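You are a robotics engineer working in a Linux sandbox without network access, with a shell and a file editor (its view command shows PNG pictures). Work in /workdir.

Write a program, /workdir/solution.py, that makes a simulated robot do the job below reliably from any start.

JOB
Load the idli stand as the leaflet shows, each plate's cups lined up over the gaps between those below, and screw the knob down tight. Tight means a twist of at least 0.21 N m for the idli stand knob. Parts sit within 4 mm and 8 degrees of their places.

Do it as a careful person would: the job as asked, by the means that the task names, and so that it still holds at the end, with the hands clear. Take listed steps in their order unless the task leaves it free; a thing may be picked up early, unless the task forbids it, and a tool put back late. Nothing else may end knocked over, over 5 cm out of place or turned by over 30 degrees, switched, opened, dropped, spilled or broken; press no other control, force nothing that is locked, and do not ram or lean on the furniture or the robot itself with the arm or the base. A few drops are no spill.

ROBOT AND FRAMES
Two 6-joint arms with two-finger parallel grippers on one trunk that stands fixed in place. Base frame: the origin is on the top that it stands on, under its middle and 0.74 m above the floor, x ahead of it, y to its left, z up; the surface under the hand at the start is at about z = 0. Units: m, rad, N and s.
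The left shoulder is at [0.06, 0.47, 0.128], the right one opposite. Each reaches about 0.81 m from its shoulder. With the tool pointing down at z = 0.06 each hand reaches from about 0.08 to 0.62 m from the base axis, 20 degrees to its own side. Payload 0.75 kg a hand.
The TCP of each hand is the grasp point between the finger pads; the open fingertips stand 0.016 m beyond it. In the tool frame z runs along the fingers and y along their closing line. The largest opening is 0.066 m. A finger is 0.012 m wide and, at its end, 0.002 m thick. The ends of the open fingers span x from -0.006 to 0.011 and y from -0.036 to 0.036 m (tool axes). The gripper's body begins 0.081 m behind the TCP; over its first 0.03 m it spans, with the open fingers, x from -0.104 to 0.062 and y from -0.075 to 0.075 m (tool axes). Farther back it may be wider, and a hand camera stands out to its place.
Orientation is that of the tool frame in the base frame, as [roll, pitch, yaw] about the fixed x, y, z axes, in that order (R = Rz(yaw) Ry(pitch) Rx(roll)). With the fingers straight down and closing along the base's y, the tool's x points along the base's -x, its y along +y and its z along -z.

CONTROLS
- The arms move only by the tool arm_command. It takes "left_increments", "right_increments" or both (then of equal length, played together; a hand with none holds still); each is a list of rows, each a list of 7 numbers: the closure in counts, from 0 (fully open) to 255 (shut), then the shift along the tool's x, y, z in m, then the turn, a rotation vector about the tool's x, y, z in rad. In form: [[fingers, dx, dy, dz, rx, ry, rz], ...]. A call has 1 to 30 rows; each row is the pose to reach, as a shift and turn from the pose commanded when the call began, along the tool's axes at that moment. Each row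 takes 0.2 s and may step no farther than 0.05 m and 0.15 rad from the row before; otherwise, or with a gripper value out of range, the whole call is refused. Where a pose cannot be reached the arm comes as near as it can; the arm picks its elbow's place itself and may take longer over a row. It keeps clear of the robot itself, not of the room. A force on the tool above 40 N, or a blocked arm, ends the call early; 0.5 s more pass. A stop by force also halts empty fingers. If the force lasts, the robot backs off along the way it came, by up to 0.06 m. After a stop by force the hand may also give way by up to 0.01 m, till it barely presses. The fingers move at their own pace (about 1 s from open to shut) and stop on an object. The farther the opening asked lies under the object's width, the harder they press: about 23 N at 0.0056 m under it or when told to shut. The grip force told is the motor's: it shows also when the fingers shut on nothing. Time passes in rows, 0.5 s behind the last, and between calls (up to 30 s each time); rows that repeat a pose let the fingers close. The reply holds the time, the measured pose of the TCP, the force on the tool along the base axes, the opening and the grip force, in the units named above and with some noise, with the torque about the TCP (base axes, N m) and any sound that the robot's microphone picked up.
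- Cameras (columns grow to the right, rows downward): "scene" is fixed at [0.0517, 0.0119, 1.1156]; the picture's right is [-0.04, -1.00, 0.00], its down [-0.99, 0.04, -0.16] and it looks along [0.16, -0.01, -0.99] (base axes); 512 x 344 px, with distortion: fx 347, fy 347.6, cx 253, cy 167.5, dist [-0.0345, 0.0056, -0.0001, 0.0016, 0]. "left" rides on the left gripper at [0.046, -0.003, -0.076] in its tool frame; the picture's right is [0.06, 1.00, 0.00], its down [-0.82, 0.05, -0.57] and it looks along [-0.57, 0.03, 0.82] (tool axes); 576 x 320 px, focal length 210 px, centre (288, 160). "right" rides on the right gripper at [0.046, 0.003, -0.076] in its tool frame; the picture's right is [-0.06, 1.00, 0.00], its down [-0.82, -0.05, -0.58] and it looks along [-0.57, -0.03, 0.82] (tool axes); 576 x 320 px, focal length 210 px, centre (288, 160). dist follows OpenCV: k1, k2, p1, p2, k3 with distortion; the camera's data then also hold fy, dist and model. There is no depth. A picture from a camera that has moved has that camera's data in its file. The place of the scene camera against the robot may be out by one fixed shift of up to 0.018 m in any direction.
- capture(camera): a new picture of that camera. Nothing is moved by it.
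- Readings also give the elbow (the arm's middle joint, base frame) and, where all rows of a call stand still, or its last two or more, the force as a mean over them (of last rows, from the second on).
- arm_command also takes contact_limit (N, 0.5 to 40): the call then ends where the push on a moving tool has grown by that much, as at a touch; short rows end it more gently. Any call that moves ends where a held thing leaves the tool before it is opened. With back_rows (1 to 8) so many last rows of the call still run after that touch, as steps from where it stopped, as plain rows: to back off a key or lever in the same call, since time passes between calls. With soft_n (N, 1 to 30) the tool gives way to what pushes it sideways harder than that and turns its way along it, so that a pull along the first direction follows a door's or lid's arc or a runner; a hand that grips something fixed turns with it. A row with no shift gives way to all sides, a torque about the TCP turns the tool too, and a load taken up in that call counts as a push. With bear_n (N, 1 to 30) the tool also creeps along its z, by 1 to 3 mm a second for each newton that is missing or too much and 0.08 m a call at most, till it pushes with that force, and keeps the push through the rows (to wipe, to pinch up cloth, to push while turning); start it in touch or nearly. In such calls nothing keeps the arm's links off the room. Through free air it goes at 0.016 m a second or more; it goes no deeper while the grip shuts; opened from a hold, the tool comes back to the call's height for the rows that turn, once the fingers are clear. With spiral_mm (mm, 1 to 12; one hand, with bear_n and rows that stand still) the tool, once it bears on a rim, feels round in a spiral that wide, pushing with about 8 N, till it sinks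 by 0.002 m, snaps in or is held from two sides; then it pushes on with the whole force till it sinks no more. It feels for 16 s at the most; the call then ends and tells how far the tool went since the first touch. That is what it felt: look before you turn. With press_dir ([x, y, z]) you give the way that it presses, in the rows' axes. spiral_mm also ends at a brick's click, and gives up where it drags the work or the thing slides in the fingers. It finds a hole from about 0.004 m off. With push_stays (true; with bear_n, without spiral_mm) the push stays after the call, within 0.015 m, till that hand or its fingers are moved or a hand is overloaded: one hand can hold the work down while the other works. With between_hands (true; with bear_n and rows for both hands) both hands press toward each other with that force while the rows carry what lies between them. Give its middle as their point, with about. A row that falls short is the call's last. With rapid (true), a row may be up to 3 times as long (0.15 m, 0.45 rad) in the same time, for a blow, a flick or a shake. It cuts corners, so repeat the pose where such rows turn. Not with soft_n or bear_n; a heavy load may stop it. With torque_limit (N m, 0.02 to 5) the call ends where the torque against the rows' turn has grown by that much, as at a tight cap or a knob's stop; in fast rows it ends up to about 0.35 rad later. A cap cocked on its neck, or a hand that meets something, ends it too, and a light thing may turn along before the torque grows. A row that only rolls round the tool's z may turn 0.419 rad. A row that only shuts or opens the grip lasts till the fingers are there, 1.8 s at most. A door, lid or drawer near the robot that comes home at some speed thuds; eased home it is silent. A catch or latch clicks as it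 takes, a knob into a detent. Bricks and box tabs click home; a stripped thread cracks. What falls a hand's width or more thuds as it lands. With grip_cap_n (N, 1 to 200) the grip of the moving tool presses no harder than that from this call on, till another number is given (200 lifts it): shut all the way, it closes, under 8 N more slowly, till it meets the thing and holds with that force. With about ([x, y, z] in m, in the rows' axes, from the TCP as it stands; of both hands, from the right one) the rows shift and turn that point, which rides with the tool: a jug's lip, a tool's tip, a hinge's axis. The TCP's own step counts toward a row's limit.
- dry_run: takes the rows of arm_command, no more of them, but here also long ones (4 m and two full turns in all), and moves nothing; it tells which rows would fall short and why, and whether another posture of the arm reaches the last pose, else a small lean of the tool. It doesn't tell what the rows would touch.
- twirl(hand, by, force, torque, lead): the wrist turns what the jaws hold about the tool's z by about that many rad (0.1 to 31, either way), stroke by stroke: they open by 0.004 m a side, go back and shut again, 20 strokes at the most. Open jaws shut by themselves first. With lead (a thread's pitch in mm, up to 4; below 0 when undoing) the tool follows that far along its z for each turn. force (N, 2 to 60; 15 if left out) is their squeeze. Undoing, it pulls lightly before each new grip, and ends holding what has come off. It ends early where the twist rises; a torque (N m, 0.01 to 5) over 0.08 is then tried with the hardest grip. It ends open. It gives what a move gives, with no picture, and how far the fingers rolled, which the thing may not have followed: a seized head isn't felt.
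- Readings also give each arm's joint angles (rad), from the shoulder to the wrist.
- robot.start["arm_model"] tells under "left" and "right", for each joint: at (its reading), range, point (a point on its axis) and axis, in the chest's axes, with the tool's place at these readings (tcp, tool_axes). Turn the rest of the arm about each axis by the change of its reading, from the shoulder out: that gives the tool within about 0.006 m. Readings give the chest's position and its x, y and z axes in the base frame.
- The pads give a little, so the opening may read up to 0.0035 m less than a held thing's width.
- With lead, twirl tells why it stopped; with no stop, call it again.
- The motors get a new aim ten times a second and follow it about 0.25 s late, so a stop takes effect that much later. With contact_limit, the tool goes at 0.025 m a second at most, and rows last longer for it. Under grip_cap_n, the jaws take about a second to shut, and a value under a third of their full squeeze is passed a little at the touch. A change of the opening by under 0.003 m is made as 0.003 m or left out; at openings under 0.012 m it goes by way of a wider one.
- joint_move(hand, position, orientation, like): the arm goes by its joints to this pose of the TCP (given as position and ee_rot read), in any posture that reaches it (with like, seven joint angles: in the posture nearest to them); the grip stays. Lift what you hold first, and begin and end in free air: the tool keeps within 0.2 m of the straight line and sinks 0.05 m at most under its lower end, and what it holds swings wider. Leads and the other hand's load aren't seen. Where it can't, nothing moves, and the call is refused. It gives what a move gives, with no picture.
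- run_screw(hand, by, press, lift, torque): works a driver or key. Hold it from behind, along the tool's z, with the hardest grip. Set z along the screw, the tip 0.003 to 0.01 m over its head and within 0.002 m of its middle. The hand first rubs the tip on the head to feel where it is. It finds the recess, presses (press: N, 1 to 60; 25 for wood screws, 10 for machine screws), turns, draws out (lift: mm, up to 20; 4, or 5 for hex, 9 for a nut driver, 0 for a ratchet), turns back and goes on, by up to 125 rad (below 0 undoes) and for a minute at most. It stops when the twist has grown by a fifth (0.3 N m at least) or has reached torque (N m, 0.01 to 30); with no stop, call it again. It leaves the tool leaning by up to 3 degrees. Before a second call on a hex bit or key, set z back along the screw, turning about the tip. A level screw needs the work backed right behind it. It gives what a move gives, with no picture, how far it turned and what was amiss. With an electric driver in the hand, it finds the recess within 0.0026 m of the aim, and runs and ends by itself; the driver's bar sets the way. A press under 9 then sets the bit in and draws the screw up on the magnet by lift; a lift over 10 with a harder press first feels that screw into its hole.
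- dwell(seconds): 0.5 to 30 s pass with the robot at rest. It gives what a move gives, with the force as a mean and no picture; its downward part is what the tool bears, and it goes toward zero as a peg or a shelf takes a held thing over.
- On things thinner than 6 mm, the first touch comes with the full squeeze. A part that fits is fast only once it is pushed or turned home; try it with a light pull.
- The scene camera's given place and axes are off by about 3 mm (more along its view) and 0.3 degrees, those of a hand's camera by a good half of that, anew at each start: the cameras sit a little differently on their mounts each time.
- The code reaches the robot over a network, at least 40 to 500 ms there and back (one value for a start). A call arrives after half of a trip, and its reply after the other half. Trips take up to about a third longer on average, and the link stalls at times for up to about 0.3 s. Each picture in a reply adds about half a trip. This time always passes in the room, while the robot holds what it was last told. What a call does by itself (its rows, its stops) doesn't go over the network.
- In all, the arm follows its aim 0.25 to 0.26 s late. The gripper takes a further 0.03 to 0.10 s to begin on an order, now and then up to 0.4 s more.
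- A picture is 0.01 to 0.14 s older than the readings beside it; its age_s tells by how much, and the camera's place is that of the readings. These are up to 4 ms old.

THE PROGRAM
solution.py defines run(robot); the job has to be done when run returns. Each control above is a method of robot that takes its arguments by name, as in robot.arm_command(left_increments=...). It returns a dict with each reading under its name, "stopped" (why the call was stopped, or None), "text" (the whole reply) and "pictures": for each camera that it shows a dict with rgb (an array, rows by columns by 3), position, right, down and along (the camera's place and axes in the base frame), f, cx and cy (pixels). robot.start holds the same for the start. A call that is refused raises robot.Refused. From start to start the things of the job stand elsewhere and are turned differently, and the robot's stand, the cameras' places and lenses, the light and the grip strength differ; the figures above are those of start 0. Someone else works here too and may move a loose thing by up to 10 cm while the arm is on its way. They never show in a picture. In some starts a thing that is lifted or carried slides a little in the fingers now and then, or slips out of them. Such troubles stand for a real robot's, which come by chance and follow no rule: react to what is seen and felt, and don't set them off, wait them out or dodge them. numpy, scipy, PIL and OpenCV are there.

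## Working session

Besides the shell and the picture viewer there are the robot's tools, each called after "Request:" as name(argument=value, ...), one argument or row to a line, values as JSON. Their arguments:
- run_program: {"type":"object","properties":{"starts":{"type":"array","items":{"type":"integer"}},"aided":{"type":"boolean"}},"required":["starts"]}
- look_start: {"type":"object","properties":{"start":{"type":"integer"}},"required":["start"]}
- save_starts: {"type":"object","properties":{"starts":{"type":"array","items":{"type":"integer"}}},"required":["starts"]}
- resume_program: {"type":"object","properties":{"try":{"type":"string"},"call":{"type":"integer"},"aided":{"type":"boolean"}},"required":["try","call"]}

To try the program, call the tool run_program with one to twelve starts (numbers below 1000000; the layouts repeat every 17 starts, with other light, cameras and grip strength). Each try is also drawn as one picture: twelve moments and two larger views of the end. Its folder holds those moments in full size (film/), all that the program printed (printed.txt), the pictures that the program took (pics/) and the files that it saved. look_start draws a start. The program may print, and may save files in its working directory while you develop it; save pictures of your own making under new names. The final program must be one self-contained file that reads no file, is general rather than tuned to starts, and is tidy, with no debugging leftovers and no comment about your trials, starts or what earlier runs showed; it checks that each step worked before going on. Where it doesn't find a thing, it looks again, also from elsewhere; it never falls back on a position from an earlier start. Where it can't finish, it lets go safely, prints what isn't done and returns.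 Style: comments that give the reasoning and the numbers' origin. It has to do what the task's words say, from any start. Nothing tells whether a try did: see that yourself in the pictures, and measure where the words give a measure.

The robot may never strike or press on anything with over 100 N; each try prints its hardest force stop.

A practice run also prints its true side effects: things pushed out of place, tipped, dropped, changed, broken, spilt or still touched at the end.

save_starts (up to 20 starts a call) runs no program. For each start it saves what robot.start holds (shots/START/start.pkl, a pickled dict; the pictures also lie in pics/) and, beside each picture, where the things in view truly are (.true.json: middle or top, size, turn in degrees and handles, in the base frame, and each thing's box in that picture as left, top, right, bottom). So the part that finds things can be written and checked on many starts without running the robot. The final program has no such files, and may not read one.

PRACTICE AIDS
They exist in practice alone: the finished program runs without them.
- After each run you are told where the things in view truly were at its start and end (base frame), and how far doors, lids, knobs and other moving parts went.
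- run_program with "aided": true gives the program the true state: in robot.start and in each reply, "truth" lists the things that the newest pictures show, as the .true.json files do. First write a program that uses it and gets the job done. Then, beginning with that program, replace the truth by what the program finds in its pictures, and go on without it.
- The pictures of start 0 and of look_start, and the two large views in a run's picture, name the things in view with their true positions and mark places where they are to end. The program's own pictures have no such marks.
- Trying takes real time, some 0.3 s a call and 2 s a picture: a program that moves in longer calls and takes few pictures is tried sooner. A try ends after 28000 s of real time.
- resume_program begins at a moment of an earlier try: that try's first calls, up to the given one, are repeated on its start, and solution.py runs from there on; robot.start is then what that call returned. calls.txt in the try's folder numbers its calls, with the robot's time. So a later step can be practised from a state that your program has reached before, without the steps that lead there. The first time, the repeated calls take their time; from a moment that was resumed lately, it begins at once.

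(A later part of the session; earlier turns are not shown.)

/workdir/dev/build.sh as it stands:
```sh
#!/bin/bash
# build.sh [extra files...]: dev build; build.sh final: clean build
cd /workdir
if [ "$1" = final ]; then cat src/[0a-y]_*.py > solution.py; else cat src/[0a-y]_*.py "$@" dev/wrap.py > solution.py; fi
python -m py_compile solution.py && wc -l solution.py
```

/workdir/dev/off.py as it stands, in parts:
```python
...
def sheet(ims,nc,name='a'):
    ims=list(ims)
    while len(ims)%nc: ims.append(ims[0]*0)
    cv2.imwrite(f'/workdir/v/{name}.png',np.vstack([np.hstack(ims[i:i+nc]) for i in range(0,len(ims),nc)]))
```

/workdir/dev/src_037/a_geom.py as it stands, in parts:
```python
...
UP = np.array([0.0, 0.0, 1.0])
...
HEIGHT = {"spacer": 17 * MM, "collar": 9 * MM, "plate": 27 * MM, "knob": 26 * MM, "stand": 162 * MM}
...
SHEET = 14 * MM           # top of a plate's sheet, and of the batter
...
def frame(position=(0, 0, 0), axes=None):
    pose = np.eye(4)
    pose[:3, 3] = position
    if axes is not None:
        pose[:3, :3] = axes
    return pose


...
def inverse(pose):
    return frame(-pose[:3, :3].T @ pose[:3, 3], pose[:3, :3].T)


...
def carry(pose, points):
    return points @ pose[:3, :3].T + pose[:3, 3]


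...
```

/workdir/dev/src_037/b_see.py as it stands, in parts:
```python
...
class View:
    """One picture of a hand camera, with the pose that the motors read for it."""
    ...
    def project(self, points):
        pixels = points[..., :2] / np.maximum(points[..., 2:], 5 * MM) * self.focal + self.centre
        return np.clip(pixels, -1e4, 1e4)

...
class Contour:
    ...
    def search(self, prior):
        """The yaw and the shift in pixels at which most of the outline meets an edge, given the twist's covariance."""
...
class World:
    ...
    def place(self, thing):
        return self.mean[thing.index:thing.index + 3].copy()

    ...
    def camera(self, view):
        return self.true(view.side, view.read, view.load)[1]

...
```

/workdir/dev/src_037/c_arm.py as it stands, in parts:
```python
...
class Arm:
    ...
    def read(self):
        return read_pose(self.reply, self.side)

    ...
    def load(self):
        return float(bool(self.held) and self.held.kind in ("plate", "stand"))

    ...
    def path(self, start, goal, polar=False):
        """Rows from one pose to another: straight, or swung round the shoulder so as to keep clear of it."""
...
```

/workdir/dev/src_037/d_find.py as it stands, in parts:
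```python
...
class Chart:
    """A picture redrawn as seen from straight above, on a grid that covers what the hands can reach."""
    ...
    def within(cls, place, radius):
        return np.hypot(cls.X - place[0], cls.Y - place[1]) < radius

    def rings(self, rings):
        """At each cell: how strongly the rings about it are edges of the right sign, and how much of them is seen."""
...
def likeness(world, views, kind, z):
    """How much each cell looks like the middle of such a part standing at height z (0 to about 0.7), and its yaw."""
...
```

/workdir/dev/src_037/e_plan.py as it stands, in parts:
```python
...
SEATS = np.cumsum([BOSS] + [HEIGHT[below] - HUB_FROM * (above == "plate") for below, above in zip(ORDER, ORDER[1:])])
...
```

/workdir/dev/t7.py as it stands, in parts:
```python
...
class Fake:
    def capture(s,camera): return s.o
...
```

```bash
cd /workdir && cat dev/mont.py; ls runs/047_start238/film runs/047_start236/film; awk '$4=="capture"{printf "%s:%d ", $1,$2}' runs/047_start238/calls.txt | fold -w 220; echo; ls runs/047_start238/pics/*.png | wc -l; ls runs/047_start238/pics | grep png | sort -n | sed -n '95,150p' | tr '\n' ' '; grep joint_move runs/047_start236/calls.txt
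```

```text
import pickle, numpy as np, cv2, json
def load(s): return pickle.load(open(f'shots/{s}/start.pkl','rb'))
for name,ss in (('a',range(0,9)),('b',range(9,17))):
    ims=[]
    for s in ss:
        im=load(s)['pictures']['scene']['rgb'][:,:,::-1].copy()
        cv2.putText(im,str(s),(5,20),0,0.7,(0,255,255),2); 
        ims.append(im)
    print([i.shape for i in ims])
    while len(ims)<9: ims.append(ims[0]*0)
    cv2.imwrite(f'v/scene_{name}.png',np.vstack([np.hstack(ims[i*3:i*3+3]) for i in range(3)]))
for s in range(17):
    d=load(s); p=d['pictures']['scene']
    print(s,p['position'],p['along'],p['f'],p['dist'], d['left_position'],d['right_position'], d['chest position'], d['pictures']['left']['f'], d['pictures']['right']['f'])
for s in range(17):
    t=json.load(open(f'shots/{s}/pics/000_scene.true.json'))
    print(s)
    for x in t['things']: print('   ',x['name'],x['centre'],x['size'],x['yaw'],x['tilt'],x['foot_top_z'], 'box' in x)
runs/047_start236/film:
00_0s.png
01_57s.png
02_108s.png
03_197s.png
04_311s.png
05_487s.png
06_715s.png
07_886s.png
08_1092s.png
09_1419s.png
10_1750s.png
11_2071s.png

runs/047_start238/film:
00_0s.png
01_42s.png
02_86s.png
03_123s.png
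04_181s.png
05_260s.png
06_419s.png
07_577s.png
08_757s.png
09_892s.png
10_1047s.png
11_1213s.png
6:16 8:19 10:23 12:26 14:30 16:34 19:42 21:45 23:49 25:52 27:55 29:59 32:72 34:75 37:78 44:86 47:91 48:91 51:95 54:98 70:116 76:124 79:129 82:141 84:147 86:150 89:153 96:161 99:171 100:172 103:175 106:179 128:205 134:213
 137:218 140:230 142:233 143:233 149:249 151:251 153:256 155:259 157:263 159:267 162:275 164:278 166:282 168:285 170:289 172:293 175:306 177:310 179:315 181:320 183:326 185:333 187:336 190:349 192:353 194:358 196:363 198
:370 200:376 202:379 205:392 207:395 210:398 218:407 221:413 222:413 225:417 228:420 244:438 250:445 253:450 256:461 258:467 260:470 264:474 271:482 274:489 275:490 278:494 281:497 298:517 304:525 307:530 309:533 311:536
 315:540 322:548 325:554 326:554 329:558 332:561 345:576 351:583 354:588 357:599 360:606 362:609 367:614 374:622 378:633 379:634 382:638 385:641 398:656 404:664 407:668 410:680 412:683 415:685 422:693 425:700 427:704 435
:714 441:729 443:732 445:736 447:739 449:743 451:747 454:754 456:757 458:761 460:764 462:768 464:772 469:786 471:789 473:793 475:796 477:800 479:804 482:811 484:814 486:818 488:821 490:825 492:829 497:843 499:845 501:850
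 503:853 505:857 507:861 510:868 512:871 514:875 516:878 518:882 520:886 525:900 527:903 529:907 531:910 533:914 535:918 538:925 540:928 542:932 544:935 546:939 548:943 551:956 553:961 555:965 557:970 559:977 561:984 563
:987 566:1000 568:1004 570:1009 572:1014 574:1020 576:1027 578:1030 583:1046 585:1049 587:1053 589:1057 591:1060 593:1064 596:1071 598:1074 600:1078 602:1082 604:1085 606:1089 611:1103 613:1106 615:1110 617:1114 619:1117
 621:1122 624:1129 626:1131 628:1136 630:1139 632:1142 634:1146 639:1160 641:1163 643:1167 645:1171 647:1174 649:1178 652:1185 654:1188 656:1192 658:1196 660:1199 662:1203 
218
368_left.png 369_right.png 372_left.png 375_left.png 388_left.png 395_left.png 398_left.png 401_right.png 404_left.png 407_right.png 412_right.png 419_right.png 423_right.png 424_left.png 427_right.png 430_right.png 444_right.png 450_right.png 453_right.png 457_right.png 459_left.png 462_left.png 469_left.png 472_right.png 474_left.png 482_left.png 489_left.png 491_left.png 493_left.png 495_left.png 497_left.png 499_left.png 502_right.png 505_right.png 507_right.png 509_right.png 511_right.png 513_right.png 518_left.png 520_left.png 522_left.png 524_left.png 527_left.png 529_left.png 532_right.png 534_right.png 536_right.png 538_right.png 540_right.png 542_right.png 548_left.png 550_left.png 552_left.png 554_left.png 556_left.png 558_left.png 1 1.0 s joint_move
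2 2.1 s joint_move
104 219.5 s joint_move
199 462.4 s joint_move
```

View /workdir/runs/047_start236/film.png

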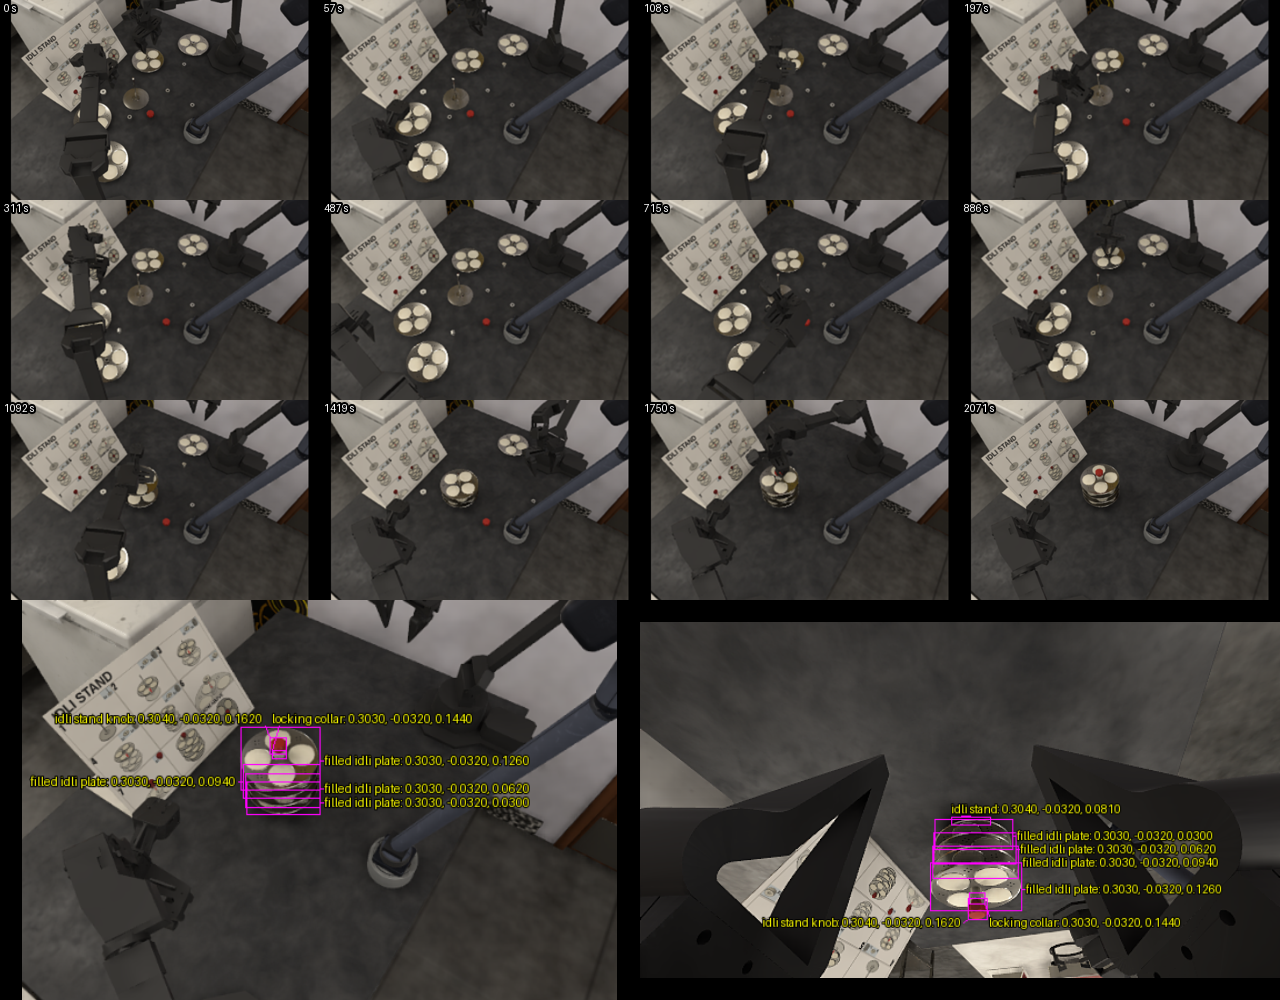

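```bash
cd /workdir && sed -n '170,204p' runs/047_start236/calls.txt | awk '{printf "%s:%s:%s ",$1,$2,substr($4,1,3)}'; echo; sed -n '405,441p' runs/047_start238/calls.txt | awk '{printf "%s:%s:%s ",$1,$2,substr($4,1,3)}'; echo
cat > dev/pm.py <<'EOF'
import sys,glob,json,cv2,numpy as np,os
run,first,last,out=sys.argv[1],int(sys.argv[2]),int(sys.argv[3]),sys.argv[4]
fs=sorted(glob.glob(f'/workdir/runs/{run}/pics/*.png'),key=lambda f:int(os.path.basename(f).split('_')[0]))
fs=[f for f in fs if not os.path.basename(f).startswith('000')]
caps=[l.split()[:2] for l in open(f'/workdir/runs/{run}/calls.txt') if 'capture' in l]
print(len(fs),len(caps)); ims=[]
for f,(n,t) in zip(fs,caps):
    if first<=int(n)<=last:
        im=np.ascontiguousarray(cv2.imread(f)[::-1,::-1]); j=json.load(open(f[:-3]+'json'))
        cv2.putText(im,f"{n} {t}s {os.path.basename(f)[:-4]} {j['position']}",(4,14),0,.45,(0,255,255),1); ims.append(im)
while len(ims)%3: ims.append(ims[0]*0)
cv2.imwrite(out,np.vstack([np.hstack(ims[i:i+3]) for i in range(0,len(ims),3)]))
EOF
python dev/pm.py 047_start236 176 200 v/a.png; python dev/pm.py 047_start238 410 436 v/b.png
```

```text
170:411.6:arm 171:412.0:cap 172:415.5:arm 173:415.9:cap 174:419.4:arm 175:424.1:arm 176:424.5:cap 177:427.8:arm 178:428.2:cap 179:430.1:arm 180:431.6:arm 181:432.0:cap 182:433.6:arm 183:435.1:arm 184:436.6:arm 185:438.6:arm 186:440.1:arm 187:441.9:arm 188:445.1:arm 189:447.3:arm 190:447.6:cap 191:451.0:arm 192:452.6:arm 193:454.1:arm 194:455.6:arm 195:457.1:arm 196:458.6:arm 197:460.1:arm 198:461.4:arm 199:462.4:joi 200:464.1:arm 201:467.8:arm 202:469.3:arm 203:476.2:arm 204:478.3:arm 
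405:666.5:arm 406:668.5:arm 407:668.6:cap 408:674.9:arm 409:680.0:arm 410:680.0:cap 411:682.9:arm 412:683.0:cap 413:684.4:arm 414:685.6:arm 415:685.7:cap 416:687.0:arm 417:688.2:arm 418:689.4:arm 419:691.0:arm 420:692.3:arm 421:693.7:arm 422:693.8:cap 423:697.1:arm 424:700.8:arm 425:700.9:cap 426:703.9:arm 427:704.0:cap 428:705.3:arm 429:706.8:arm 430:708.0:arm 431:709.1:arm 432:711.0:arm 433:712.4:arm 434:714.8:arm 435:714.9:cap 436:718.2:arm 437:719.8:arm 438:721.0:arm 439:725.0:arm 440:729.2:arm 441:729.3:cap 
261 261
215 215
```

View /workdir/v/a.png

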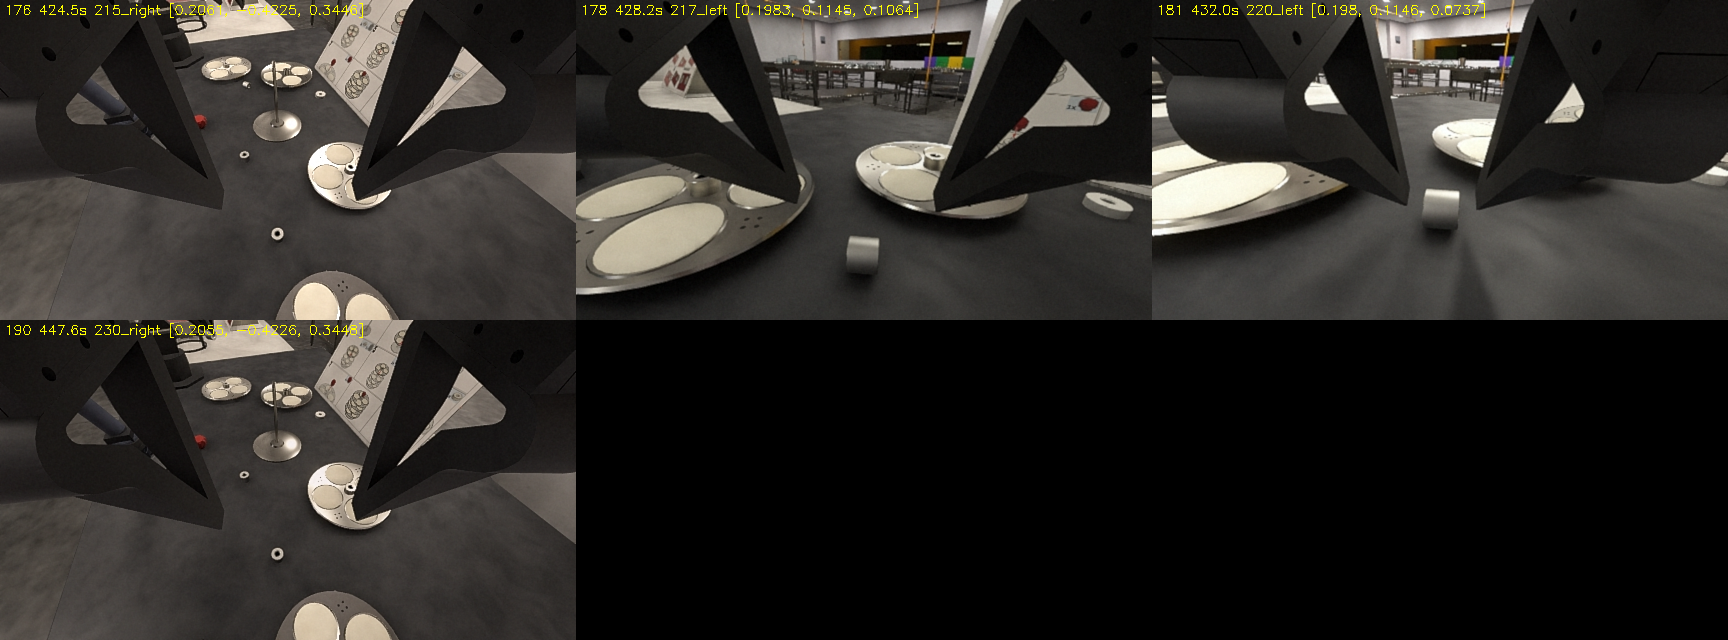

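View /workdir/v/b.png

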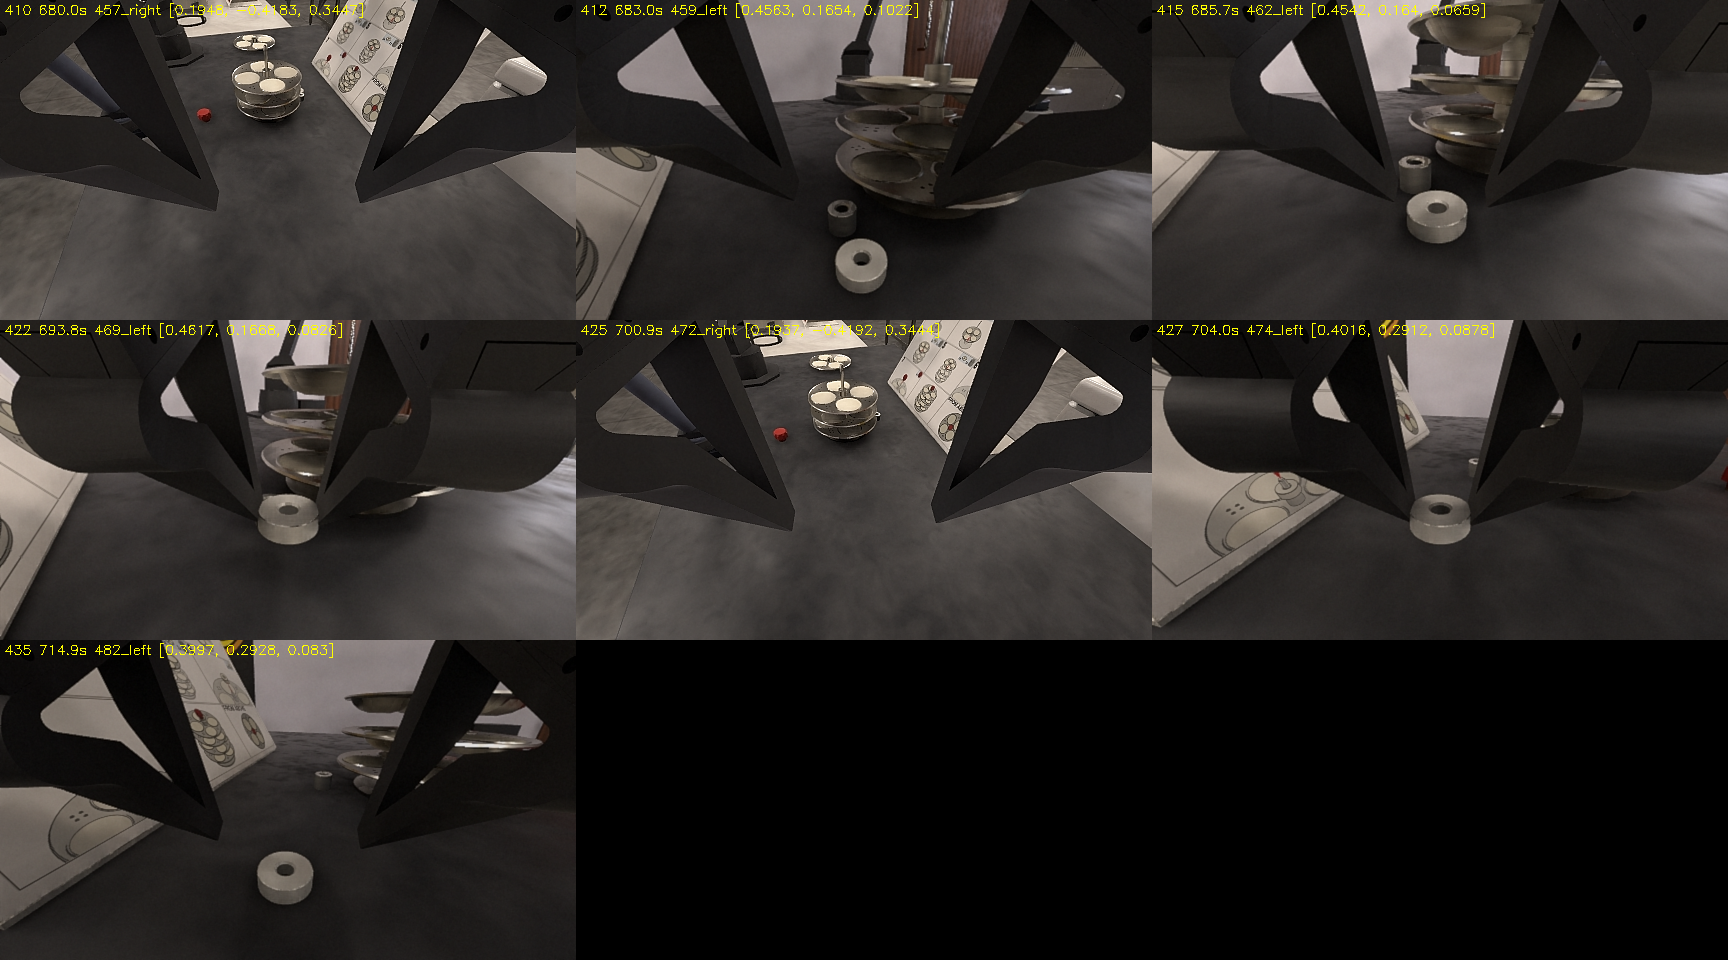

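```bash
cd /workdir && cp -r src dev/src_045 && cat > solution.py <<'EOF'
import numpy as np
def run(robot):
    r=robot.start
    print({k:r[k] for k in r if k.startswith('left') })
    for c in ('left','right','scene'): r=robot.capture(camera=c)
    print([(t['name'][:12],t['centre'],t['tilt'],t['foot_top_z']) for t in r.get('truth',[]) if 'spacer' in t['name']])
EOF
```

```text
(no output)
```

Request:
resume_program(
  try="047_start236",
  call=197,
  aided=true,
)

```text
start 236: the program ran to its end; ended at 462 s after 3 calls; force stops 0; side effects: id spacer is still touched; picture: runs/048_start236/film.png
truly, at the start (base frame, m): idli stand middle [0.312, -0.001, 0.081], turned -95.0 degrees; plate spacer middle [0.21, -0.113, 0.009], turned -107.0 degrees; filled idli plate middle [0.405, 0.192, 0.014], turned -88.0 degrees; plate spacer middle [0.075, -0.107, 0.009], turned -106.0 degrees; filled idli plate middle [0.398, -0.222, 0.014], turned -92.0 degrees; plate spacer middle [0.274, 0.097, 0.009], turned -67.0 degrees; filled idli plate middle [0.23, 0.3, 0.014], turned -38.0 degrees; plate spacer middle [0.227, -0.297, 0.009], turned 179.0 degrees; filled idli plate middle [0.257, -0.45, 0.014], turned 104.0 degrees; locking collar middle [0.463, 0.055, 0.005], turned 8.0 degrees; idli stand knob middle [0.206, 0.036, 0.013], turned -111.0 degrees; idli stand leaflet middle [0.612, 0.009, 0.133], turned -90.0 degrees
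truly, at the end (base frame, m): idli stand middle [0.307, -0.028, 0.081], turned -95.0 degrees; plate spacer middle [0.21, -0.113, 0.009], turned -107.0 degrees; filled idli plate middle [0.405, 0.192, 0.014], turned -88.0 degrees; plate spacer middle [0.075, -0.107, 0.009], turned -106.0 degrees; filled idli plate middle [0.398, -0.222, 0.014], turned -92.0 degrees; plate spacer middle [0.219, 0.147, 0.009], turned 45.0 degrees; filled idli plate middle [0.23, 0.3, 0.014], turned -38.0 degrees; plate spacer middle [0.227, -0.297, 0.009], turned 179.0 degrees; filled idli plate middle [0.257, -0.45, 0.014], turned 104.0 degrees; locking collar middle [0.463, 0.055, 0.005], turned 8.0 degrees; idli stand knob middle [0.126, 0.031, 0.013], turned -36.0 degrees; idli stand leaflet middle [0.612, 0.009, 0.133], turned -90.0 degrees
{'left_position': [0.2083, 0.1377, 0.025], 'left_ee_rot': [-3.121, 0.534, -2.388], 'left_contact_force': [-4.9, 8.4, 28.6], 'left_mean force': [-5.05, 8.17, 28.81], 'left_ft_torque': [0.5, 0.04, 0.2], 'left_width': 0.0167, 'left_finger_force': 26.5, 'left_joint angles': [1.393, 0.391, 0.0, 1.847, -0.48, 1.236, 2.379], 'left_elbow': [0.0901, 0.3028, 0.3829], "left joints allow a turn about the tool's z of": [5.411, -0.524]}
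[('plate spacer', [0.21, -0.113, 0.009], 0, [0.0, 0.017]), ('plate spacer', [0.075, -0.107, 0.009], 0, [0.0, 0.017]), ('plate spacer', [0.219, 0.147, 0.009], 90, [-0.004, 0.021]), ('plate spacer', [0.227, -0.297, 0.009], 0, [0.0, 0.017])]
```

```bash
cd /workdir && dev/build.sh
```

```text
1898 solution.py
```

Request:
run_program(
  starts=[238,236],
  aided=true,
)

```text
start 238: the program ran to its end; ended at 1066 s after 771 calls; force stops 0; side effects: none; picture: runs/049_start238/film.png
truly, at the start (base frame, m): idli stand middle [0.309, 0.042, 0.081], turned -92.0 degrees; plate spacer middle [0.467, 0.034, 0.009], turned 110.0 degrees; filled idli plate middle [0.359, 0.229, 0.014], turned -92.0 degrees; plate spacer middle [0.161, 0.188, 0.009], turned 74.0 degrees; filled idli plate middle [0.379, -0.136, 0.014], turned -8.0 degrees; plate spacer middle [0.237, 0.14, 0.009], turned 112.0 degrees; filled idli plate middle [0.363, 0.477, 0.014], turned -77.0 degrees; plate spacer middle [0.22, -0.12, 0.009], turned -22.0 degrees; filled idli plate middle [0.149, -0.296, 0.014], turned 160.0 degrees; locking collar middle [0.41, 0.097, 0.005], turned 117.0 degrees; idli stand knob middle [0.142, 0.049, 0.013], turned -66.0 degrees; idli stand leaflet middle [0.61, 0.047, 0.133], turned -91.0 degrees
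truly, at the end (base frame, m): idli stand middle [0.308, 0.052, 0.081], turned -88.0 degrees; filled idli plate middle [0.307, 0.053, 0.062], turned -132.0 degrees; filled idli plate middle [0.307, 0.052, 0.03], turned 94.0 degrees; filled idli plate middle [0.308, 0.053, 0.126], turned -133.0 degrees; filled idli plate middle [0.307, 0.053, 0.094], turned -87.0 degrees; locking collar middle [0.307, 0.053, 0.144], turned -170.0 degrees; idli stand knob middle [0.307, 0.052, 0.162], turned 82.0 degrees
The stand is loaded and the knob is tight.
calls 771 t 1065.5 level 10 tight True

start 236: the program ran to its end; ended at 2067 s after 1054 calls; force stops 0; side effects: none; picture: runs/049_start236/film.png
truly, at the start (base frame, m): idli stand middle [0.312, -0.001, 0.081], turned -95.0 degrees; plate spacer middle [0.21, -0.113, 0.009], turned -107.0 degrees; filled idli plate middle [0.405, 0.192, 0.014], turned -88.0 degrees; plate spacer middle [0.075, -0.107, 0.009], turned -106.0 degrees; filled idli plate middle [0.398, -0.222, 0.014], turned -92.0 degrees; plate spacer middle [0.274, 0.097, 0.009], turned -67.0 degrees; filled idli plate middle [0.23, 0.3, 0.014], turned -38.0 degrees; plate spacer middle [0.227, -0.297, 0.009], turned 179.0 degrees; filled idli plate middle [0.257, -0.45, 0.014], turned 104.0 degrees; locking collar middle [0.463, 0.055, 0.005], turned 8.0 degrees; idli stand knob middle [0.206, 0.036, 0.013], turned -111.0 degrees; idli stand leaflet middle [0.612, 0.009, 0.133], turned -90.0 degrees
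truly, at the end (base frame, m): idli stand middle [0.299, -0.025, 0.081], turned -99.0 degrees; filled idli plate middle [0.298, -0.025, 0.062], turned -49.0 degrees; filled idli plate middle [0.298, -0.026, 0.03], turned 176.0 degrees; filled idli plate middle [0.299, -0.026, 0.094], turned -94.0 degrees; filled idli plate middle [0.298, -0.026, 0.126], turned 41.0 degrees; locking collar middle [0.299, -0.025, 0.144], turned 17.0 degrees; idli stand knob middle [0.299, -0.025, 0.162], turned -175.0 degrees
Trying again: the right arm stopped: stopped in row 4 (right hand): the held thing left the tool; the commanded pose is now the measured one.
Trying again: no spacer was found.
The stand is loaded and the knob is tight.
calls 1054 t 2066.8 level 10 tight True
```

```bash
cd /workdir && cat > dev/sd.py <<'EOF'
import sys,glob,re,numpy as np
for f in sorted(sum([glob.glob(f'/workdir/runs/{p}*/trace.txt') for p in sys.argv[1:]],[])):
    L=open(f).read().split('\n'); on=None; rows=[]
    for l in L:
        if 'SET_DOWN' in l or 'SHIFT_STAND' in l: on=l.split()[2][:5]; rows=[]
        elif on and ' step ' in l:
            m=re.search(r'z (-?[\d.]+) miss \[(.*?)\].*F \[(.*?)\]',l); rows.append((float(m[1]),float(m[2].split()[2]),float(m[3].split()[2]),l))
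        elif on and ' fingers ' in l:
            if ' 0.000' in l: rows=[]; continue
            k=re.search(r'<(\w+) .* z(\S+) y\S+ t(\S+)>',rows[-1][3]) if rows else None
            print(f.split('/')[-2][:3],f.split('start')[-1][:3],on,k[1][:3]+' t'+k[3] if k else '',' '.join('%.1f/%.0fN'%(r[1],r[2]) for r in rows[-5:])); on=None
EOF
python dev/sd.py 034 035 036 049 | cut -c1-90; grep -n "MISHAP\|EXAMINE\|SURVEY\|POSTURE\|STAND_UP\|MOVE_ASIDE" runs/049_start236/trace.txt | cut -c1-150 | head -30
```

```text
034 100 SHIFT sta t0 -7.8/-14N -7.4/-10N -2.5/-1N 0.4/2N
034 100 SET_D kno t1 0.4/6N 0.5/6N -0.7/4N 0.9/8N
034 100 SET_D spa t1 2.2/7N 0.3/6N 0.7/6N 0.0/9N
034 101 SHIFT sta t0 -7.3/-14N -7.9/-3N -2.7/-2N 0.4/-3N
034 101 SET_D kno t0 1.8/7N 0.8/7N -0.5/7N 0.2/8N
034 103 SHIFT  
034 103 SHIFT sta t0 -7.6/-10N -7.9/-2N -2.9/-1N 0.2/-0N
034 103 SHIFT sta t0 -5.7/-15N -7.7/0N -2.7/0N -0.1/1N -0.2/-8N
034 103 SET_D kno t0 -1.2/6N -0.2/6N 1.3/6N 1.1/7N
034 104 SHIFT sta t0 -7.4/-13N -7.8/-10N -2.8/2N 0.2/2N
034 104 SET_D kno t0 -0.2/6N 0.6/5N 1.5/9N 1.5/8N 1.5/12N
034 107 SET_D kno t1 0.1/8N 1.1/7N 1.4/9N 1.4/14N 1.0/15N
034 107 SET_D col t0 -0.7/5N 0.0/5N -0.1/6N 0.1/8N
034 109 SHIFT sta t0 -7.0/-14N -7.7/-4N -2.7/-4N 0.3/-3N
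034 109 SET_D col t1 -0.2/7N 0.9/7N 1.0/6N -0.1/7N
034 109 SET_D kno t0 1.6/6N -0.8/5N 0.3/6N 0.9/8N
034 110 SET_D kno t0 0.9/6N -0.2/5N 1.2/7N 1.2/8N 1.1/9N
034 97/ SET_D kno t0 0.8/6N -0.6/7N -0.7/5N 1.1/9N
034 98/ SHIFT sta t0 -8.0/-13N -7.9/-3N -2.9/-2N 0.2/-1N
035 111 SHIFT sta t0 -7.4/-12N -7.6/-4N -2.7/4N 0.3/4N
035 112 SHIFT sta t0 -7.2/-15N -7.9/-5N -3.1/3N -0.1/4N
035 112 SET_D kno t0 0.2/7N 0.2/5N -0.3/5N 0.7/8N
035 113 SET_D spa t14 2.0/-4N 0.8/8N 0.7/6N 0.8/12N
035 114 SET_D kno t0 -0.2/6N -0.5/5N 0.5/6N 0.9/8N
035 115 SHIFT sta t0 -7.0/-14N -7.7/-5N -2.4/-2N 0.4/-0N
035 117 SHIFT sta t0 -7.7/-12N -7.5/-9N -3.0/2N -0.1/2N
035 117 SET_D kno t0 -1.4/5N -1.3/6N -0.6/6N 1.0/7N
035 118 SHIFT sta t0 -8.4/-15N -8.2/-2N -3.1/-3N -0.1/-1N
035 118 SET_D kno t1 1.2/7N 0.5/7N 1.3/10N 1.3/11N 1.2/14N
035 120 SHIFT sta t0 -8.0/-12N -7.8/-1N -2.9/-1N 0.1/-1N
035 120 SET_D kno t3 0.2/6N 0.3/6N 1.1/5N 0.1/6N
035 121 SHIFT sta t0 -7.7/-14N -7.7/-9N -2.8/2N 0.2/1N
035 121 SET_D kno t0 0.9/6N 0.6/6N 0.5/7N 1.1/6N
036 112 SHIFT sta t0 -6.8/-14N -7.8/-0N -2.7/-0N 0.5/1N 0.3/2N
036 120 SHIFT sta t0 -7.7/-12N -7.9/-8N -3.0/3N 0.1/4N
049 236 SHIFT sta t0 -7.8/-12N -7.4/-8N -2.8/2N 0.2/-0N
049 236 SET_D kno t1 1.1/5N 0.2/6N 1.6/10N 1.6/10N 1.6/13N
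049 236 SET_D spa t1 1.5/5N 0.7/7N -0.5/6N 0.5/6N
049 236 SET_D spa t180 -0.5/7N -1.0/6N 0.2/5N -0.4/6N
1:[2 2] SURVEY 0
88:[82 215] MOVE_ASIDE knob [199.96  37.49   0.01] tilt 0 cpu 12
126:[115 285] MOVE_ASIDE done True <knob [0.124, -0.12] z0.0 y24.0 t0> cpu 13
127:[115 285] MOVE_ASIDE spacer [  70.48 -106.28   -0.02] tilt 0 cpu 13
163:[146 349] MOVE_ASIDE done True <spacer [0.095, -0.181] z0.0 y-23.0 t0> cpu 14
426:[368 734] MISHAP the right arm stopped: stopped in row 4 (right hand): the held thing left the tool; the commanded pose is now the measured one
433:[371 740] SURVEY 4
492:[427 900] EXAMINE spacer [ 163.5 -180.     0. ]
503:[438 936] POSTURE score -9.4 tilt 90 views 2
504:[438 936] EXAMINED spacer [ 163.91 -180.23    0.  ] tilt 90 yaw -176 REMOVED <spacer [0.216, -0.212] z-0.004 y69.0 t90>
621:[535 1108] MISHAP no spacer was found
628:[538 1113] SURVEY 6
687:[594 1275] EXAMINE spacer [ 211.5 -210.     0. ]
698:[605 1312] POSTURE score 3.4 tilt 90 views 2
699:[605 1312] EXAMINED spacer [ 211.33 -210.96    0.  ] tilt 90 yaw 162 kept <spacer [0.216, -0.212] z-0.004 y69.0 t90>
700:[605 1312] STAND_UP spacer [ 211.33 -210.96    0.  ] tilt 90 cpu 60
734:[634 1372] STAND_UP done True <spacer [0.215, -0.213] z0.0 y22.0 t180> cpu 60
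735:[634 1372] EXAMINE spacer [ 210.8  -211.32   -0.01]
746:[644 1398] POSTURE score 21.3 tilt 0 views 2
747:[644 1398] EXAMINED spacer [ 210.99 -211.51    0.  ] tilt 0 yaw -0 kept <spacer [0.215, -0.213] z0.0 y22.0 t180>
```

```bash
cd /workdir && sed -n 229,346p dev/final_045.py; sed -n 474,585p dev/final_045.py; cat dev/off.py; ls runs/049_start238/*.pkl
```

```text
class View:
    """One picture of a hand camera, with the pose that the motors read for it."""

    def __init__(self, picture, side, chain, width, load):
        self.side, self.load = side, load
        self.read = camera_pose(picture) @ inverse(chain.mount)
        self.focal = picture["f"]
        self.centre = np.array([picture["cx"], picture["cy"]]) - 0.5
        # The square root evens out the grain between dark and bright areas.
        self.colour = cv2.GaussianBlur(np.sqrt(picture["rgb"].astype(np.float32) / 255), (0, 0), 0.6)
        self.gray = self.colour.mean(axis=2)
        self.red = 2 * (self.colour[..., 0] - self.colour[..., 1])
        self.free = np.zeros(self.gray.shape, np.uint8)
        self.free[3:-3, 3:-3] = 1
        for sign in (-1, 1):
            corners = (FINGER + [0, width / 2, 0]) * [1, sign, 1]
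            pixels = self.project(carry(inverse(chain.mount), corners)).astype(np.int32)
            cv2.fillConvexPoly(self.free, cv2.convexHull(pixels), 0)
        self.free = cv2.erode(self.free, np.ones((7, 7), np.uint8))
        self.blinds = []     # discs that hide what is behind them: (pose in the camera's frame, radius)

    def project(self, points):
        pixels = points[..., :2] / np.maximum(points[..., 2:], 5 * MM) * self.focal + self.centre
        return np.clip(pixels, -1e4, 1e4)

    def sees(self, points):
        pixels = self.project(points)
        seen = (points[..., 2] > 0.02) & (sample(self.free, pixels, cv2.INTER_NEAREST) > 0)
        for disc, radius in self.blinds:
            middle, normal = disc[:3, 3], disc[:3, 2]
            share = (middle @ normal) / (points @ normal + 1e-9)
            inside = np.linalg.norm(points * share[..., None] - middle, axis=-1) < radius
            seen &= ~(inside & (share > 0) & (share < 1) & (abs((points - middle) @ normal) > 6 * MM))
        return seen


def sample(image, pixels, how=cv2.INTER_LINEAR):
    grid = pixels.astype(np.float32).reshape(-1, pixels.shape[-2], 2)
    return cv2.remap(image, grid, None, how).reshape(pixels.shape[:-1] + image.shape[2:])


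def outline(thing, eye, focal):
    """Points on the edges that a part shows to an eye: rows of place, direction, outward direction, polarity.

    Polarity 1 means brighter inside, -1 darker inside, 0 either way.
    """
    kind, covered, mounted, rows = thing.kind, thing.covered, thing.mounted, []

    def circle(radius, z, polarity, half=0, at=(0, 0, 0)):
        to_eye = eye - at - UP * z
        count = int(np.clip(2 * np.pi * radius * focal / np.linalg.norm(to_eye) / 3.5, 10, 56))
        out = unit(np.arctan2(to_eye[1], to_eye[0]) + (np.arange(count) + 0.5) * 2 * np.pi / count)
        out = out[half * (out @ to_eye - radius) >= 0]      # half: 1 the near side, -1 the far side
        rows.append(np.column_stack([out * radius + at + UP * z, np.cross(UP, out), out, np.full(len(out), polarity)]))

    def flanks(radius, low, high, polarity):
        away = np.hypot(eye[0], eye[1])
        if away < 2 * radius or high <= low:
            return
        count = int(np.clip((high - low) * away * focal / np.sum((eye - UP * high) ** 2) / 3.5, 2, 24))
        for sign in (-1, 1):
            out = unit(np.arctan2(eye[1], eye[0]) + sign * np.arccos(radius / away))
            rows.append(np.array([[*(out * radius + UP * z), *UP, *out, polarity]
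                                  for z in np.linspace(low, high, count)]))

    def bore(top):
        circle(BORE + CHAMFER, top, -1, 1)
        if not mounted:
            circle(BORE, top - CHAMFER, -1, -1)

    radius, top = RADIUS[kind], HEIGHT[kind]
    close = np.linalg.norm(eye - UP * top) < 0.2     # from farther off the small edges blur into each other
    if thing.tilt or thing.doubtful and kind == "knob":
        # Its silhouette: what of its profile's circles and flanks does not have the part itself behind it.
        profile = PROFILE[kind][kind == "knob":]     # brass shows only against the red
        for (radius, z), (next_radius, next_z) in zip(profile, np.roll(profile, -1, axis=0)):
            circle(radius, z, 1)
            if radius == next_radius:
                flanks(radius, z + 2 * MM, next_z - 2 * MM, 1)
        if kind == "knob" and eye[2] > top:
            circle(*profile[-1], 0, 1)
        elif kind == "knob" and eye[2] < 0:
            circle(*profile[0], -1, 1)
            circle(*PROFILE[kind][0], -1, -1)
        edges = np.vstack(rows)
        rays = edges[:, :3] + np.linspace(-0.03, 0.03, 61)[:, None, None] * (eye - edges[:, :3]) / np.linalg.norm(eye)
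        solid = np.interp(rays[..., 2], *PROFILE[kind].T[::-1], 0, 0) - 0.3 * MM
        backed = np.any(np.hypot(rays[..., 0], rays[..., 1]) < solid, axis=0)
        return edges[close & (backed == (edges[:, 9] < 1))]
    if kind == "plate":
        for cup in unit(np.arange(4) * QUARTER):
            circle(CUP_RADIUS, SHEET, 1, at=cup * CUP_RING)
        circle(radius, SHEET, 1, -1)
        if close and not covered:
            bore(top)
            circle(HUB_RADIUS, top, 0, -1)
            flanks(HUB_RADIUS, SHEET + 2 * MM, top - 2 * MM, 0)
    elif kind == "stand":
        if covered < 40 * MM:
            circle(radius, FOOT, 1)
        flanks(THREAD_RADIUS, max(covered, top - THREAD_LENGTH) + MM, top - 2 * MM, 0)
        flanks(ROD_RADIUS, max(covered + 6 * MM, top - 0.07), top - THREAD_LENGTH - 3 * MM, 0)
    elif kind == "knob":
        # Eight lobes; this is their mean radius, and that of the flat top.
        circle(14.55 * MM, top - 1.5 * MM, 1, -1)
        circle(15.05 * MM, 9.5 * MM, 1, 1)
        flanks(15.8 * MM, 11 * MM, top - 4 * MM, 1)
    elif not covered:
        # Steel is brighter than the table, but may be darker than a plate behind it.
        if close or not mounted:
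            circle(radius, top, not mounted, -1)
            circle(radius - 0.2 * MM, top, not mounted, 1)
        if close:
            bore(top)
            flanks(radius, 2 * MM, top - 2 * MM, 0)
            circle(radius, 0, 0, 1)
    return np.vstack(rows) if rows else np.zeros((0, 10))

class Thing:
    def __init__(self, kind, index):
        self.kind, self.index = kind, index     # index: where its x, y, z and yaw stand in the state
        self.covered = 0.0                      # other parts hide its rod or its hub up to this height
        self.mounted = False                    # whether the rod passes through its bore
        self.tilt = 0.0                         # if it has toppled: toward its yaw
        self.doubtful = False                   # whether it takes a close look to tell that
        self.misses = 0                         # pictures in a row that should have shown it and didn't


class World:
    """Kalman filter over both arms' error terms and the places of the things.

    The read pose of a hand is degrees off, but in a way that a few constant
    terms describe. Every picture of things of known size on the flat table
    refines those terms along with the places.
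    """

    def __init__(self, chains):
        self.chains, size = chains, len(Chain.SPREAD)
        self.terms = {side: slice(k * size, (k + 1) * size) for k, side in enumerate(chains)}
        self.mean = np.zeros(size * len(chains))
        self.cov = np.diag(np.tile(Chain.SPREAD, len(chains)) ** 2)
        self.things = []

    def add(self, kind, place, spread, on=None):
        self.things.append(Thing(kind, len(self.mean)))
        self.mean, self.cov = np.pad(self.mean, (0, 4)), np.pad(self.cov, (0, 4))
        self.put(self.things[-1], place, spread, on)
        return self.things[-1]

    def put(self, thing, place, spread, on=None):
        """Sets a thing's x, y, z and yaw anew; with `on`, its x and y go with those of that thing."""
        own = slice(thing.index, thing.index + 4)
        keep = np.eye(len(self.mean))
        keep[own] = 0
        if on:
            keep[thing.index:thing.index + 2, on.index:on.index + 2] = np.eye(2)
        self.mean[own] = place
        self.cov = keep @ self.cov @ keep.T
        self.cov[own, own] += np.diag(np.square(spread))

    def loosen(self, things, spread):
        """Allows for the things having moved, together, by about this x, y, z and yaw."""
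        for axis, amount in enumerate(spread):
            where = [thing.index + axis for thing in things]
            self.cov[np.ix_(where, where)] += amount ** 2

    def place(self, thing):
        return self.mean[thing.index:thing.index + 3].copy()

    def yaw(self, thing):
        return self.mean[thing.index + 3]

    def foot(self, thing):
        return upright(self.place(thing), self.yaw(thing))

    def pose(self, thing):
        return self.foot(thing) @ resting(thing.kind, thing.tilt)

    def turn_to(self, thing, yaw):
        self.mean[thing.index + 3] = yaw

    def all(self, kind):
        return [thing for thing in self.things if thing.kind == kind]

    def apart(self, thing, place):
        return np.linalg.norm((self.place(thing) - place)[:2])

    def true(self, side, read, load):
        return self.chains[side].true(read, self.mean[self.terms[side]], load)

    def camera(self, view):
        return self.true(view.side, view.read, view.load)[1]

    def observe(self, view, things):
        """Takes in a picture. Returns the things that it confirms, and those that it should show but doesn't."""
        _, camera, by_term = self.true(view.side, view.read, view.load)
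        missed, entries = [], []
        for thing in things:
            pose = inverse(camera) @ self.pose(thing)
            contour = Contour(view, thing, pose)
            height = (camera[2, 3] - self.place(thing)[2] - SHEET) / np.linalg.norm(pose[:3, 3])
            # Far or grazing views add bias rather than knowledge.
            fair = thing.kind == "stand" or height > 0.2 and len(contour.rows) >= 0.3 * contour.total
            if fair and len(contour.rows) >= 8 and np.linalg.norm(pose[:3, 3]) < 0.6:
                entries.append((thing, contour))
        while entries:
            gain = np.zeros((6 * len(entries), len(self.mean)))
            by_camera = np.vstack([-adjoint(inverse(contour.pose)) for _, contour in entries])
            gain[:, self.terms[view.side]] = by_camera @ adjoint(inverse(camera)) @ by_term
            for k, (thing, _) in enumerate(entries):
                by_place = adjoint(inverse(self.pose(thing)) @ frame(self.place(thing)))
                gain[6 * k:6 * k + 6, thing.index:thing.index + 4] = by_place[:, [0, 1, 2, 5]]
            # What the terms leave unexplained in a camera's pose, and the bias of one outline's fit.
            stray = np.diag(np.repeat([0.25 * MM, 0.0012], 3) ** 2)
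            bias = np.diag(np.tile(np.repeat([0.2 * MM, 0.002], 3), len(entries)) ** 2)
            prior = gain @ self.cov @ gain.T + by_camera @ stray @ by_camera.T + bias
            motion, posterior = align([contour for _, contour in entries], prior)
            worst = min(entries, key=lambda entry: entry[1].support - entry[1].needed)
            if worst[1].support < worst[1].needed:
                entries.remove(worst)
                missed.append(worst[0])
                continue
            blend = np.linalg.solve(prior, gain @ self.cov).T
            self.mean = self.mean + blend @ motion
            self.cov = self.cov - blend @ (prior - posterior) @ blend.T
            self.cov = (self.cov + self.cov.T) / 2
            break
        return [thing for thing, _ in entries], missed


import pickle,glob,sys
exec(''.join(open(f).read() for f in sorted(glob.glob('/workdir/src/[a-g]_*.py'))))
_w=open('/workdir/dev/wrap.py').read(); exec(_w[_w.index('def restore'):_w.index("hook(Scene,'__init__'")]); ST={}
KIND={'idli stand':'stand','plate spacer':'spacer','filled idli plate':'plate','locking collar':'collar','idli stand knob':'knob'}
np.set_printoptions(precision=3,suppress=True,linewidth=200)
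def load(run,tag):
    d=glob.glob(f'/workdir/runs/{run}*')[0]; f=sorted(glob.glob(f'{d}/state_*{tag}*.pkl'))[0]
    return restore(None,open(f,'rb').read()),pickle.load(open(d+'/rec.pkl','rb')),int(f.split('state_')[1][:4])
def views(job,R,lo,hi=10**6):
    out=[]
    for n,(name,kw,o) in enumerate(R):
        if name=='capture' and lo<=n<=hi and kw['camera']!='scene':
            s=kw['camera']; p=dict(o['pictures'][s]); p['rgb']=cv2.imdecode(p['rgb'],1)
            w=next(x[2][s+'_width'] for x in R[n::-1] if isinstance(x[2],dict) and s+'_width' in x[2])
            v=View(p,s,job.world.chains[s],w,0.0); v.rgb=p['rgb']; v.n=n; out.append(v)
    return out
def truth(R):
    T={}
    return [o['truth'] for _,_,o in R if isinstance(o,dict) and o.get('truth')][-1]
def sheet(ims,nc,name='a'):
    ims=list(ims)
    while len(ims)%nc: ims.append(ims[0]*0)
    cv2.imwrite(f'/workdir/v/{name}.png',np.vstack([np.hstack(ims[i:i+nc]) for i in range(0,len(ims),nc)]))
runs/049_start238/rec.pkl
runs/049_start238/state_0531_advance.pkl
runs/049_start238/state_0565_screw.pkl
runs/049_start238/state_0768_recover.pkl
```

```bash
cd /workdir && cat > dev/t17.py <<'EOF'
exec(open('/workdir/dev/off.py').read())
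import os,json
job,R,n=load('049_start238','advance'); W=job.world
run='047_start238'
fs=sorted(glob.glob(f'/workdir/runs/{run}/pics/*.png'),key=lambda f:int(os.path.basename(f).split('_')[0]))
fs=[f for f in fs if not os.path.basename(f).startswith('000')]
caps=[int(l.split()[0]) for l in open(f'/workdir/runs/{run}/calls.txt') if 'capture' in l]
rod=np.array([.306,.0465,0]); sp=np.array([.403,.062,0]); idx=np.argmin(np.hypot(Chart.X-sp[0],Chart.Y-sp[1]))
def V(lo,hi,npl):
    out=[]
    for f,n in zip(fs,caps):
        if lo<=n<=hi:
            p=json.load(open(f[:-3]+'json')); p={k:np.array(v) if isinstance(v,list) else v for k,v in p.items()}; p['rgb']=cv2.imread(f)[:,:,::-1]; s=f.split('_')[-1][:-4]
            v=View(p,s,W.chains[s],.066,0.); v.n=n; v.rgb=p['rgb']; fw=inverse(W.camera(v))
            v.blinds=[(fw@frame(rod+UP*(SEATS[2*k+1]+SHEET)),.086) for k in range(npl)]; out.append(v)
    return out
near=Chart.within(sp,.006)
for lo,hi,npl in ((162,207,1),(441,464,3),(469,492,3),(469,520,3),(497,548,3),(583,634,3)):
    vs=V(lo,hi,npl); sc=likeness(W,vs,'spacer',0.)[0]; sl=likeness(W,vs,'lying spacer',0.)[0]
    other=sc.copy()
    for p,r in (((.403,.062),.02),((.363,.477),.09),((.417,.211),.03),((.142,.049),.03),((.306,.046),.06)): other[Chart.within(p,r)]=0
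    print(lo,hi,len(vs),'score %.2f lying %.2f'%(sc[near].max(),sl[near].max()),'best other %.2f'%other.max(),Chart.place(other.argmax())[:2])
vs=V(497,548,3); ims=[]
for v in vs:
    ch=Chart(v,W.camera(v),HEIGHT['spacer'],v.gray); s,seen=ch.rings(Chart.RINGS['spacer'][1])
    if seen.flat[idx]>.05:
        print(v.n,v.side,W.camera(v)[:3,3],'s %.2f seen %.2f'%(s[near].max(),seen.flat[idx]))
        u=v.project(carry(inverse(W.camera(v)),sp+UP*.01)).astype(int); im=np.pad(v.rgb[:,:,::-1],((40,40),(40,40),(0,0)))[u[1]:u[1]+80,u[0]:u[0]+80]
        ims.append(cv2.resize(im[::-1,::-1],None,fx=2.5,fy=2.5,interpolation=cv2.INTER_CUBIC))
sheet(ims,6)
EOF
python dev/t17.py
```

```text
162 207 22 score 0.65 lying 0.22 best other 0.77 [ 0.221 -0.119]
441 464 12 score 0.46 lying 0.38 best other 0.27 [ 0.636 -0.638]
469 492 12 score 0.46 lying 0.36 best other 0.28 [ 0.635 -0.636]
469 520 24 score 0.57 lying 0.43 best other 0.33 [ 0.635 -0.636]
497 548 24 score 0.56 lying 0.44 best other 0.34 [ 0.635 -0.636]
583 634 24 score 0.56 lying 0.45 best other 0.33 [ 0.636 -0.638]
501 left [0.273 0.208 0.364] s 0.27 seen 0.31
507 left [0.201 0.297 0.323] s 0.30 seen 0.36
529 left [0.271 0.208 0.362] s 0.24 seen 0.28
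535 left [0.201 0.298 0.323] s 0.30 seen 0.36
```

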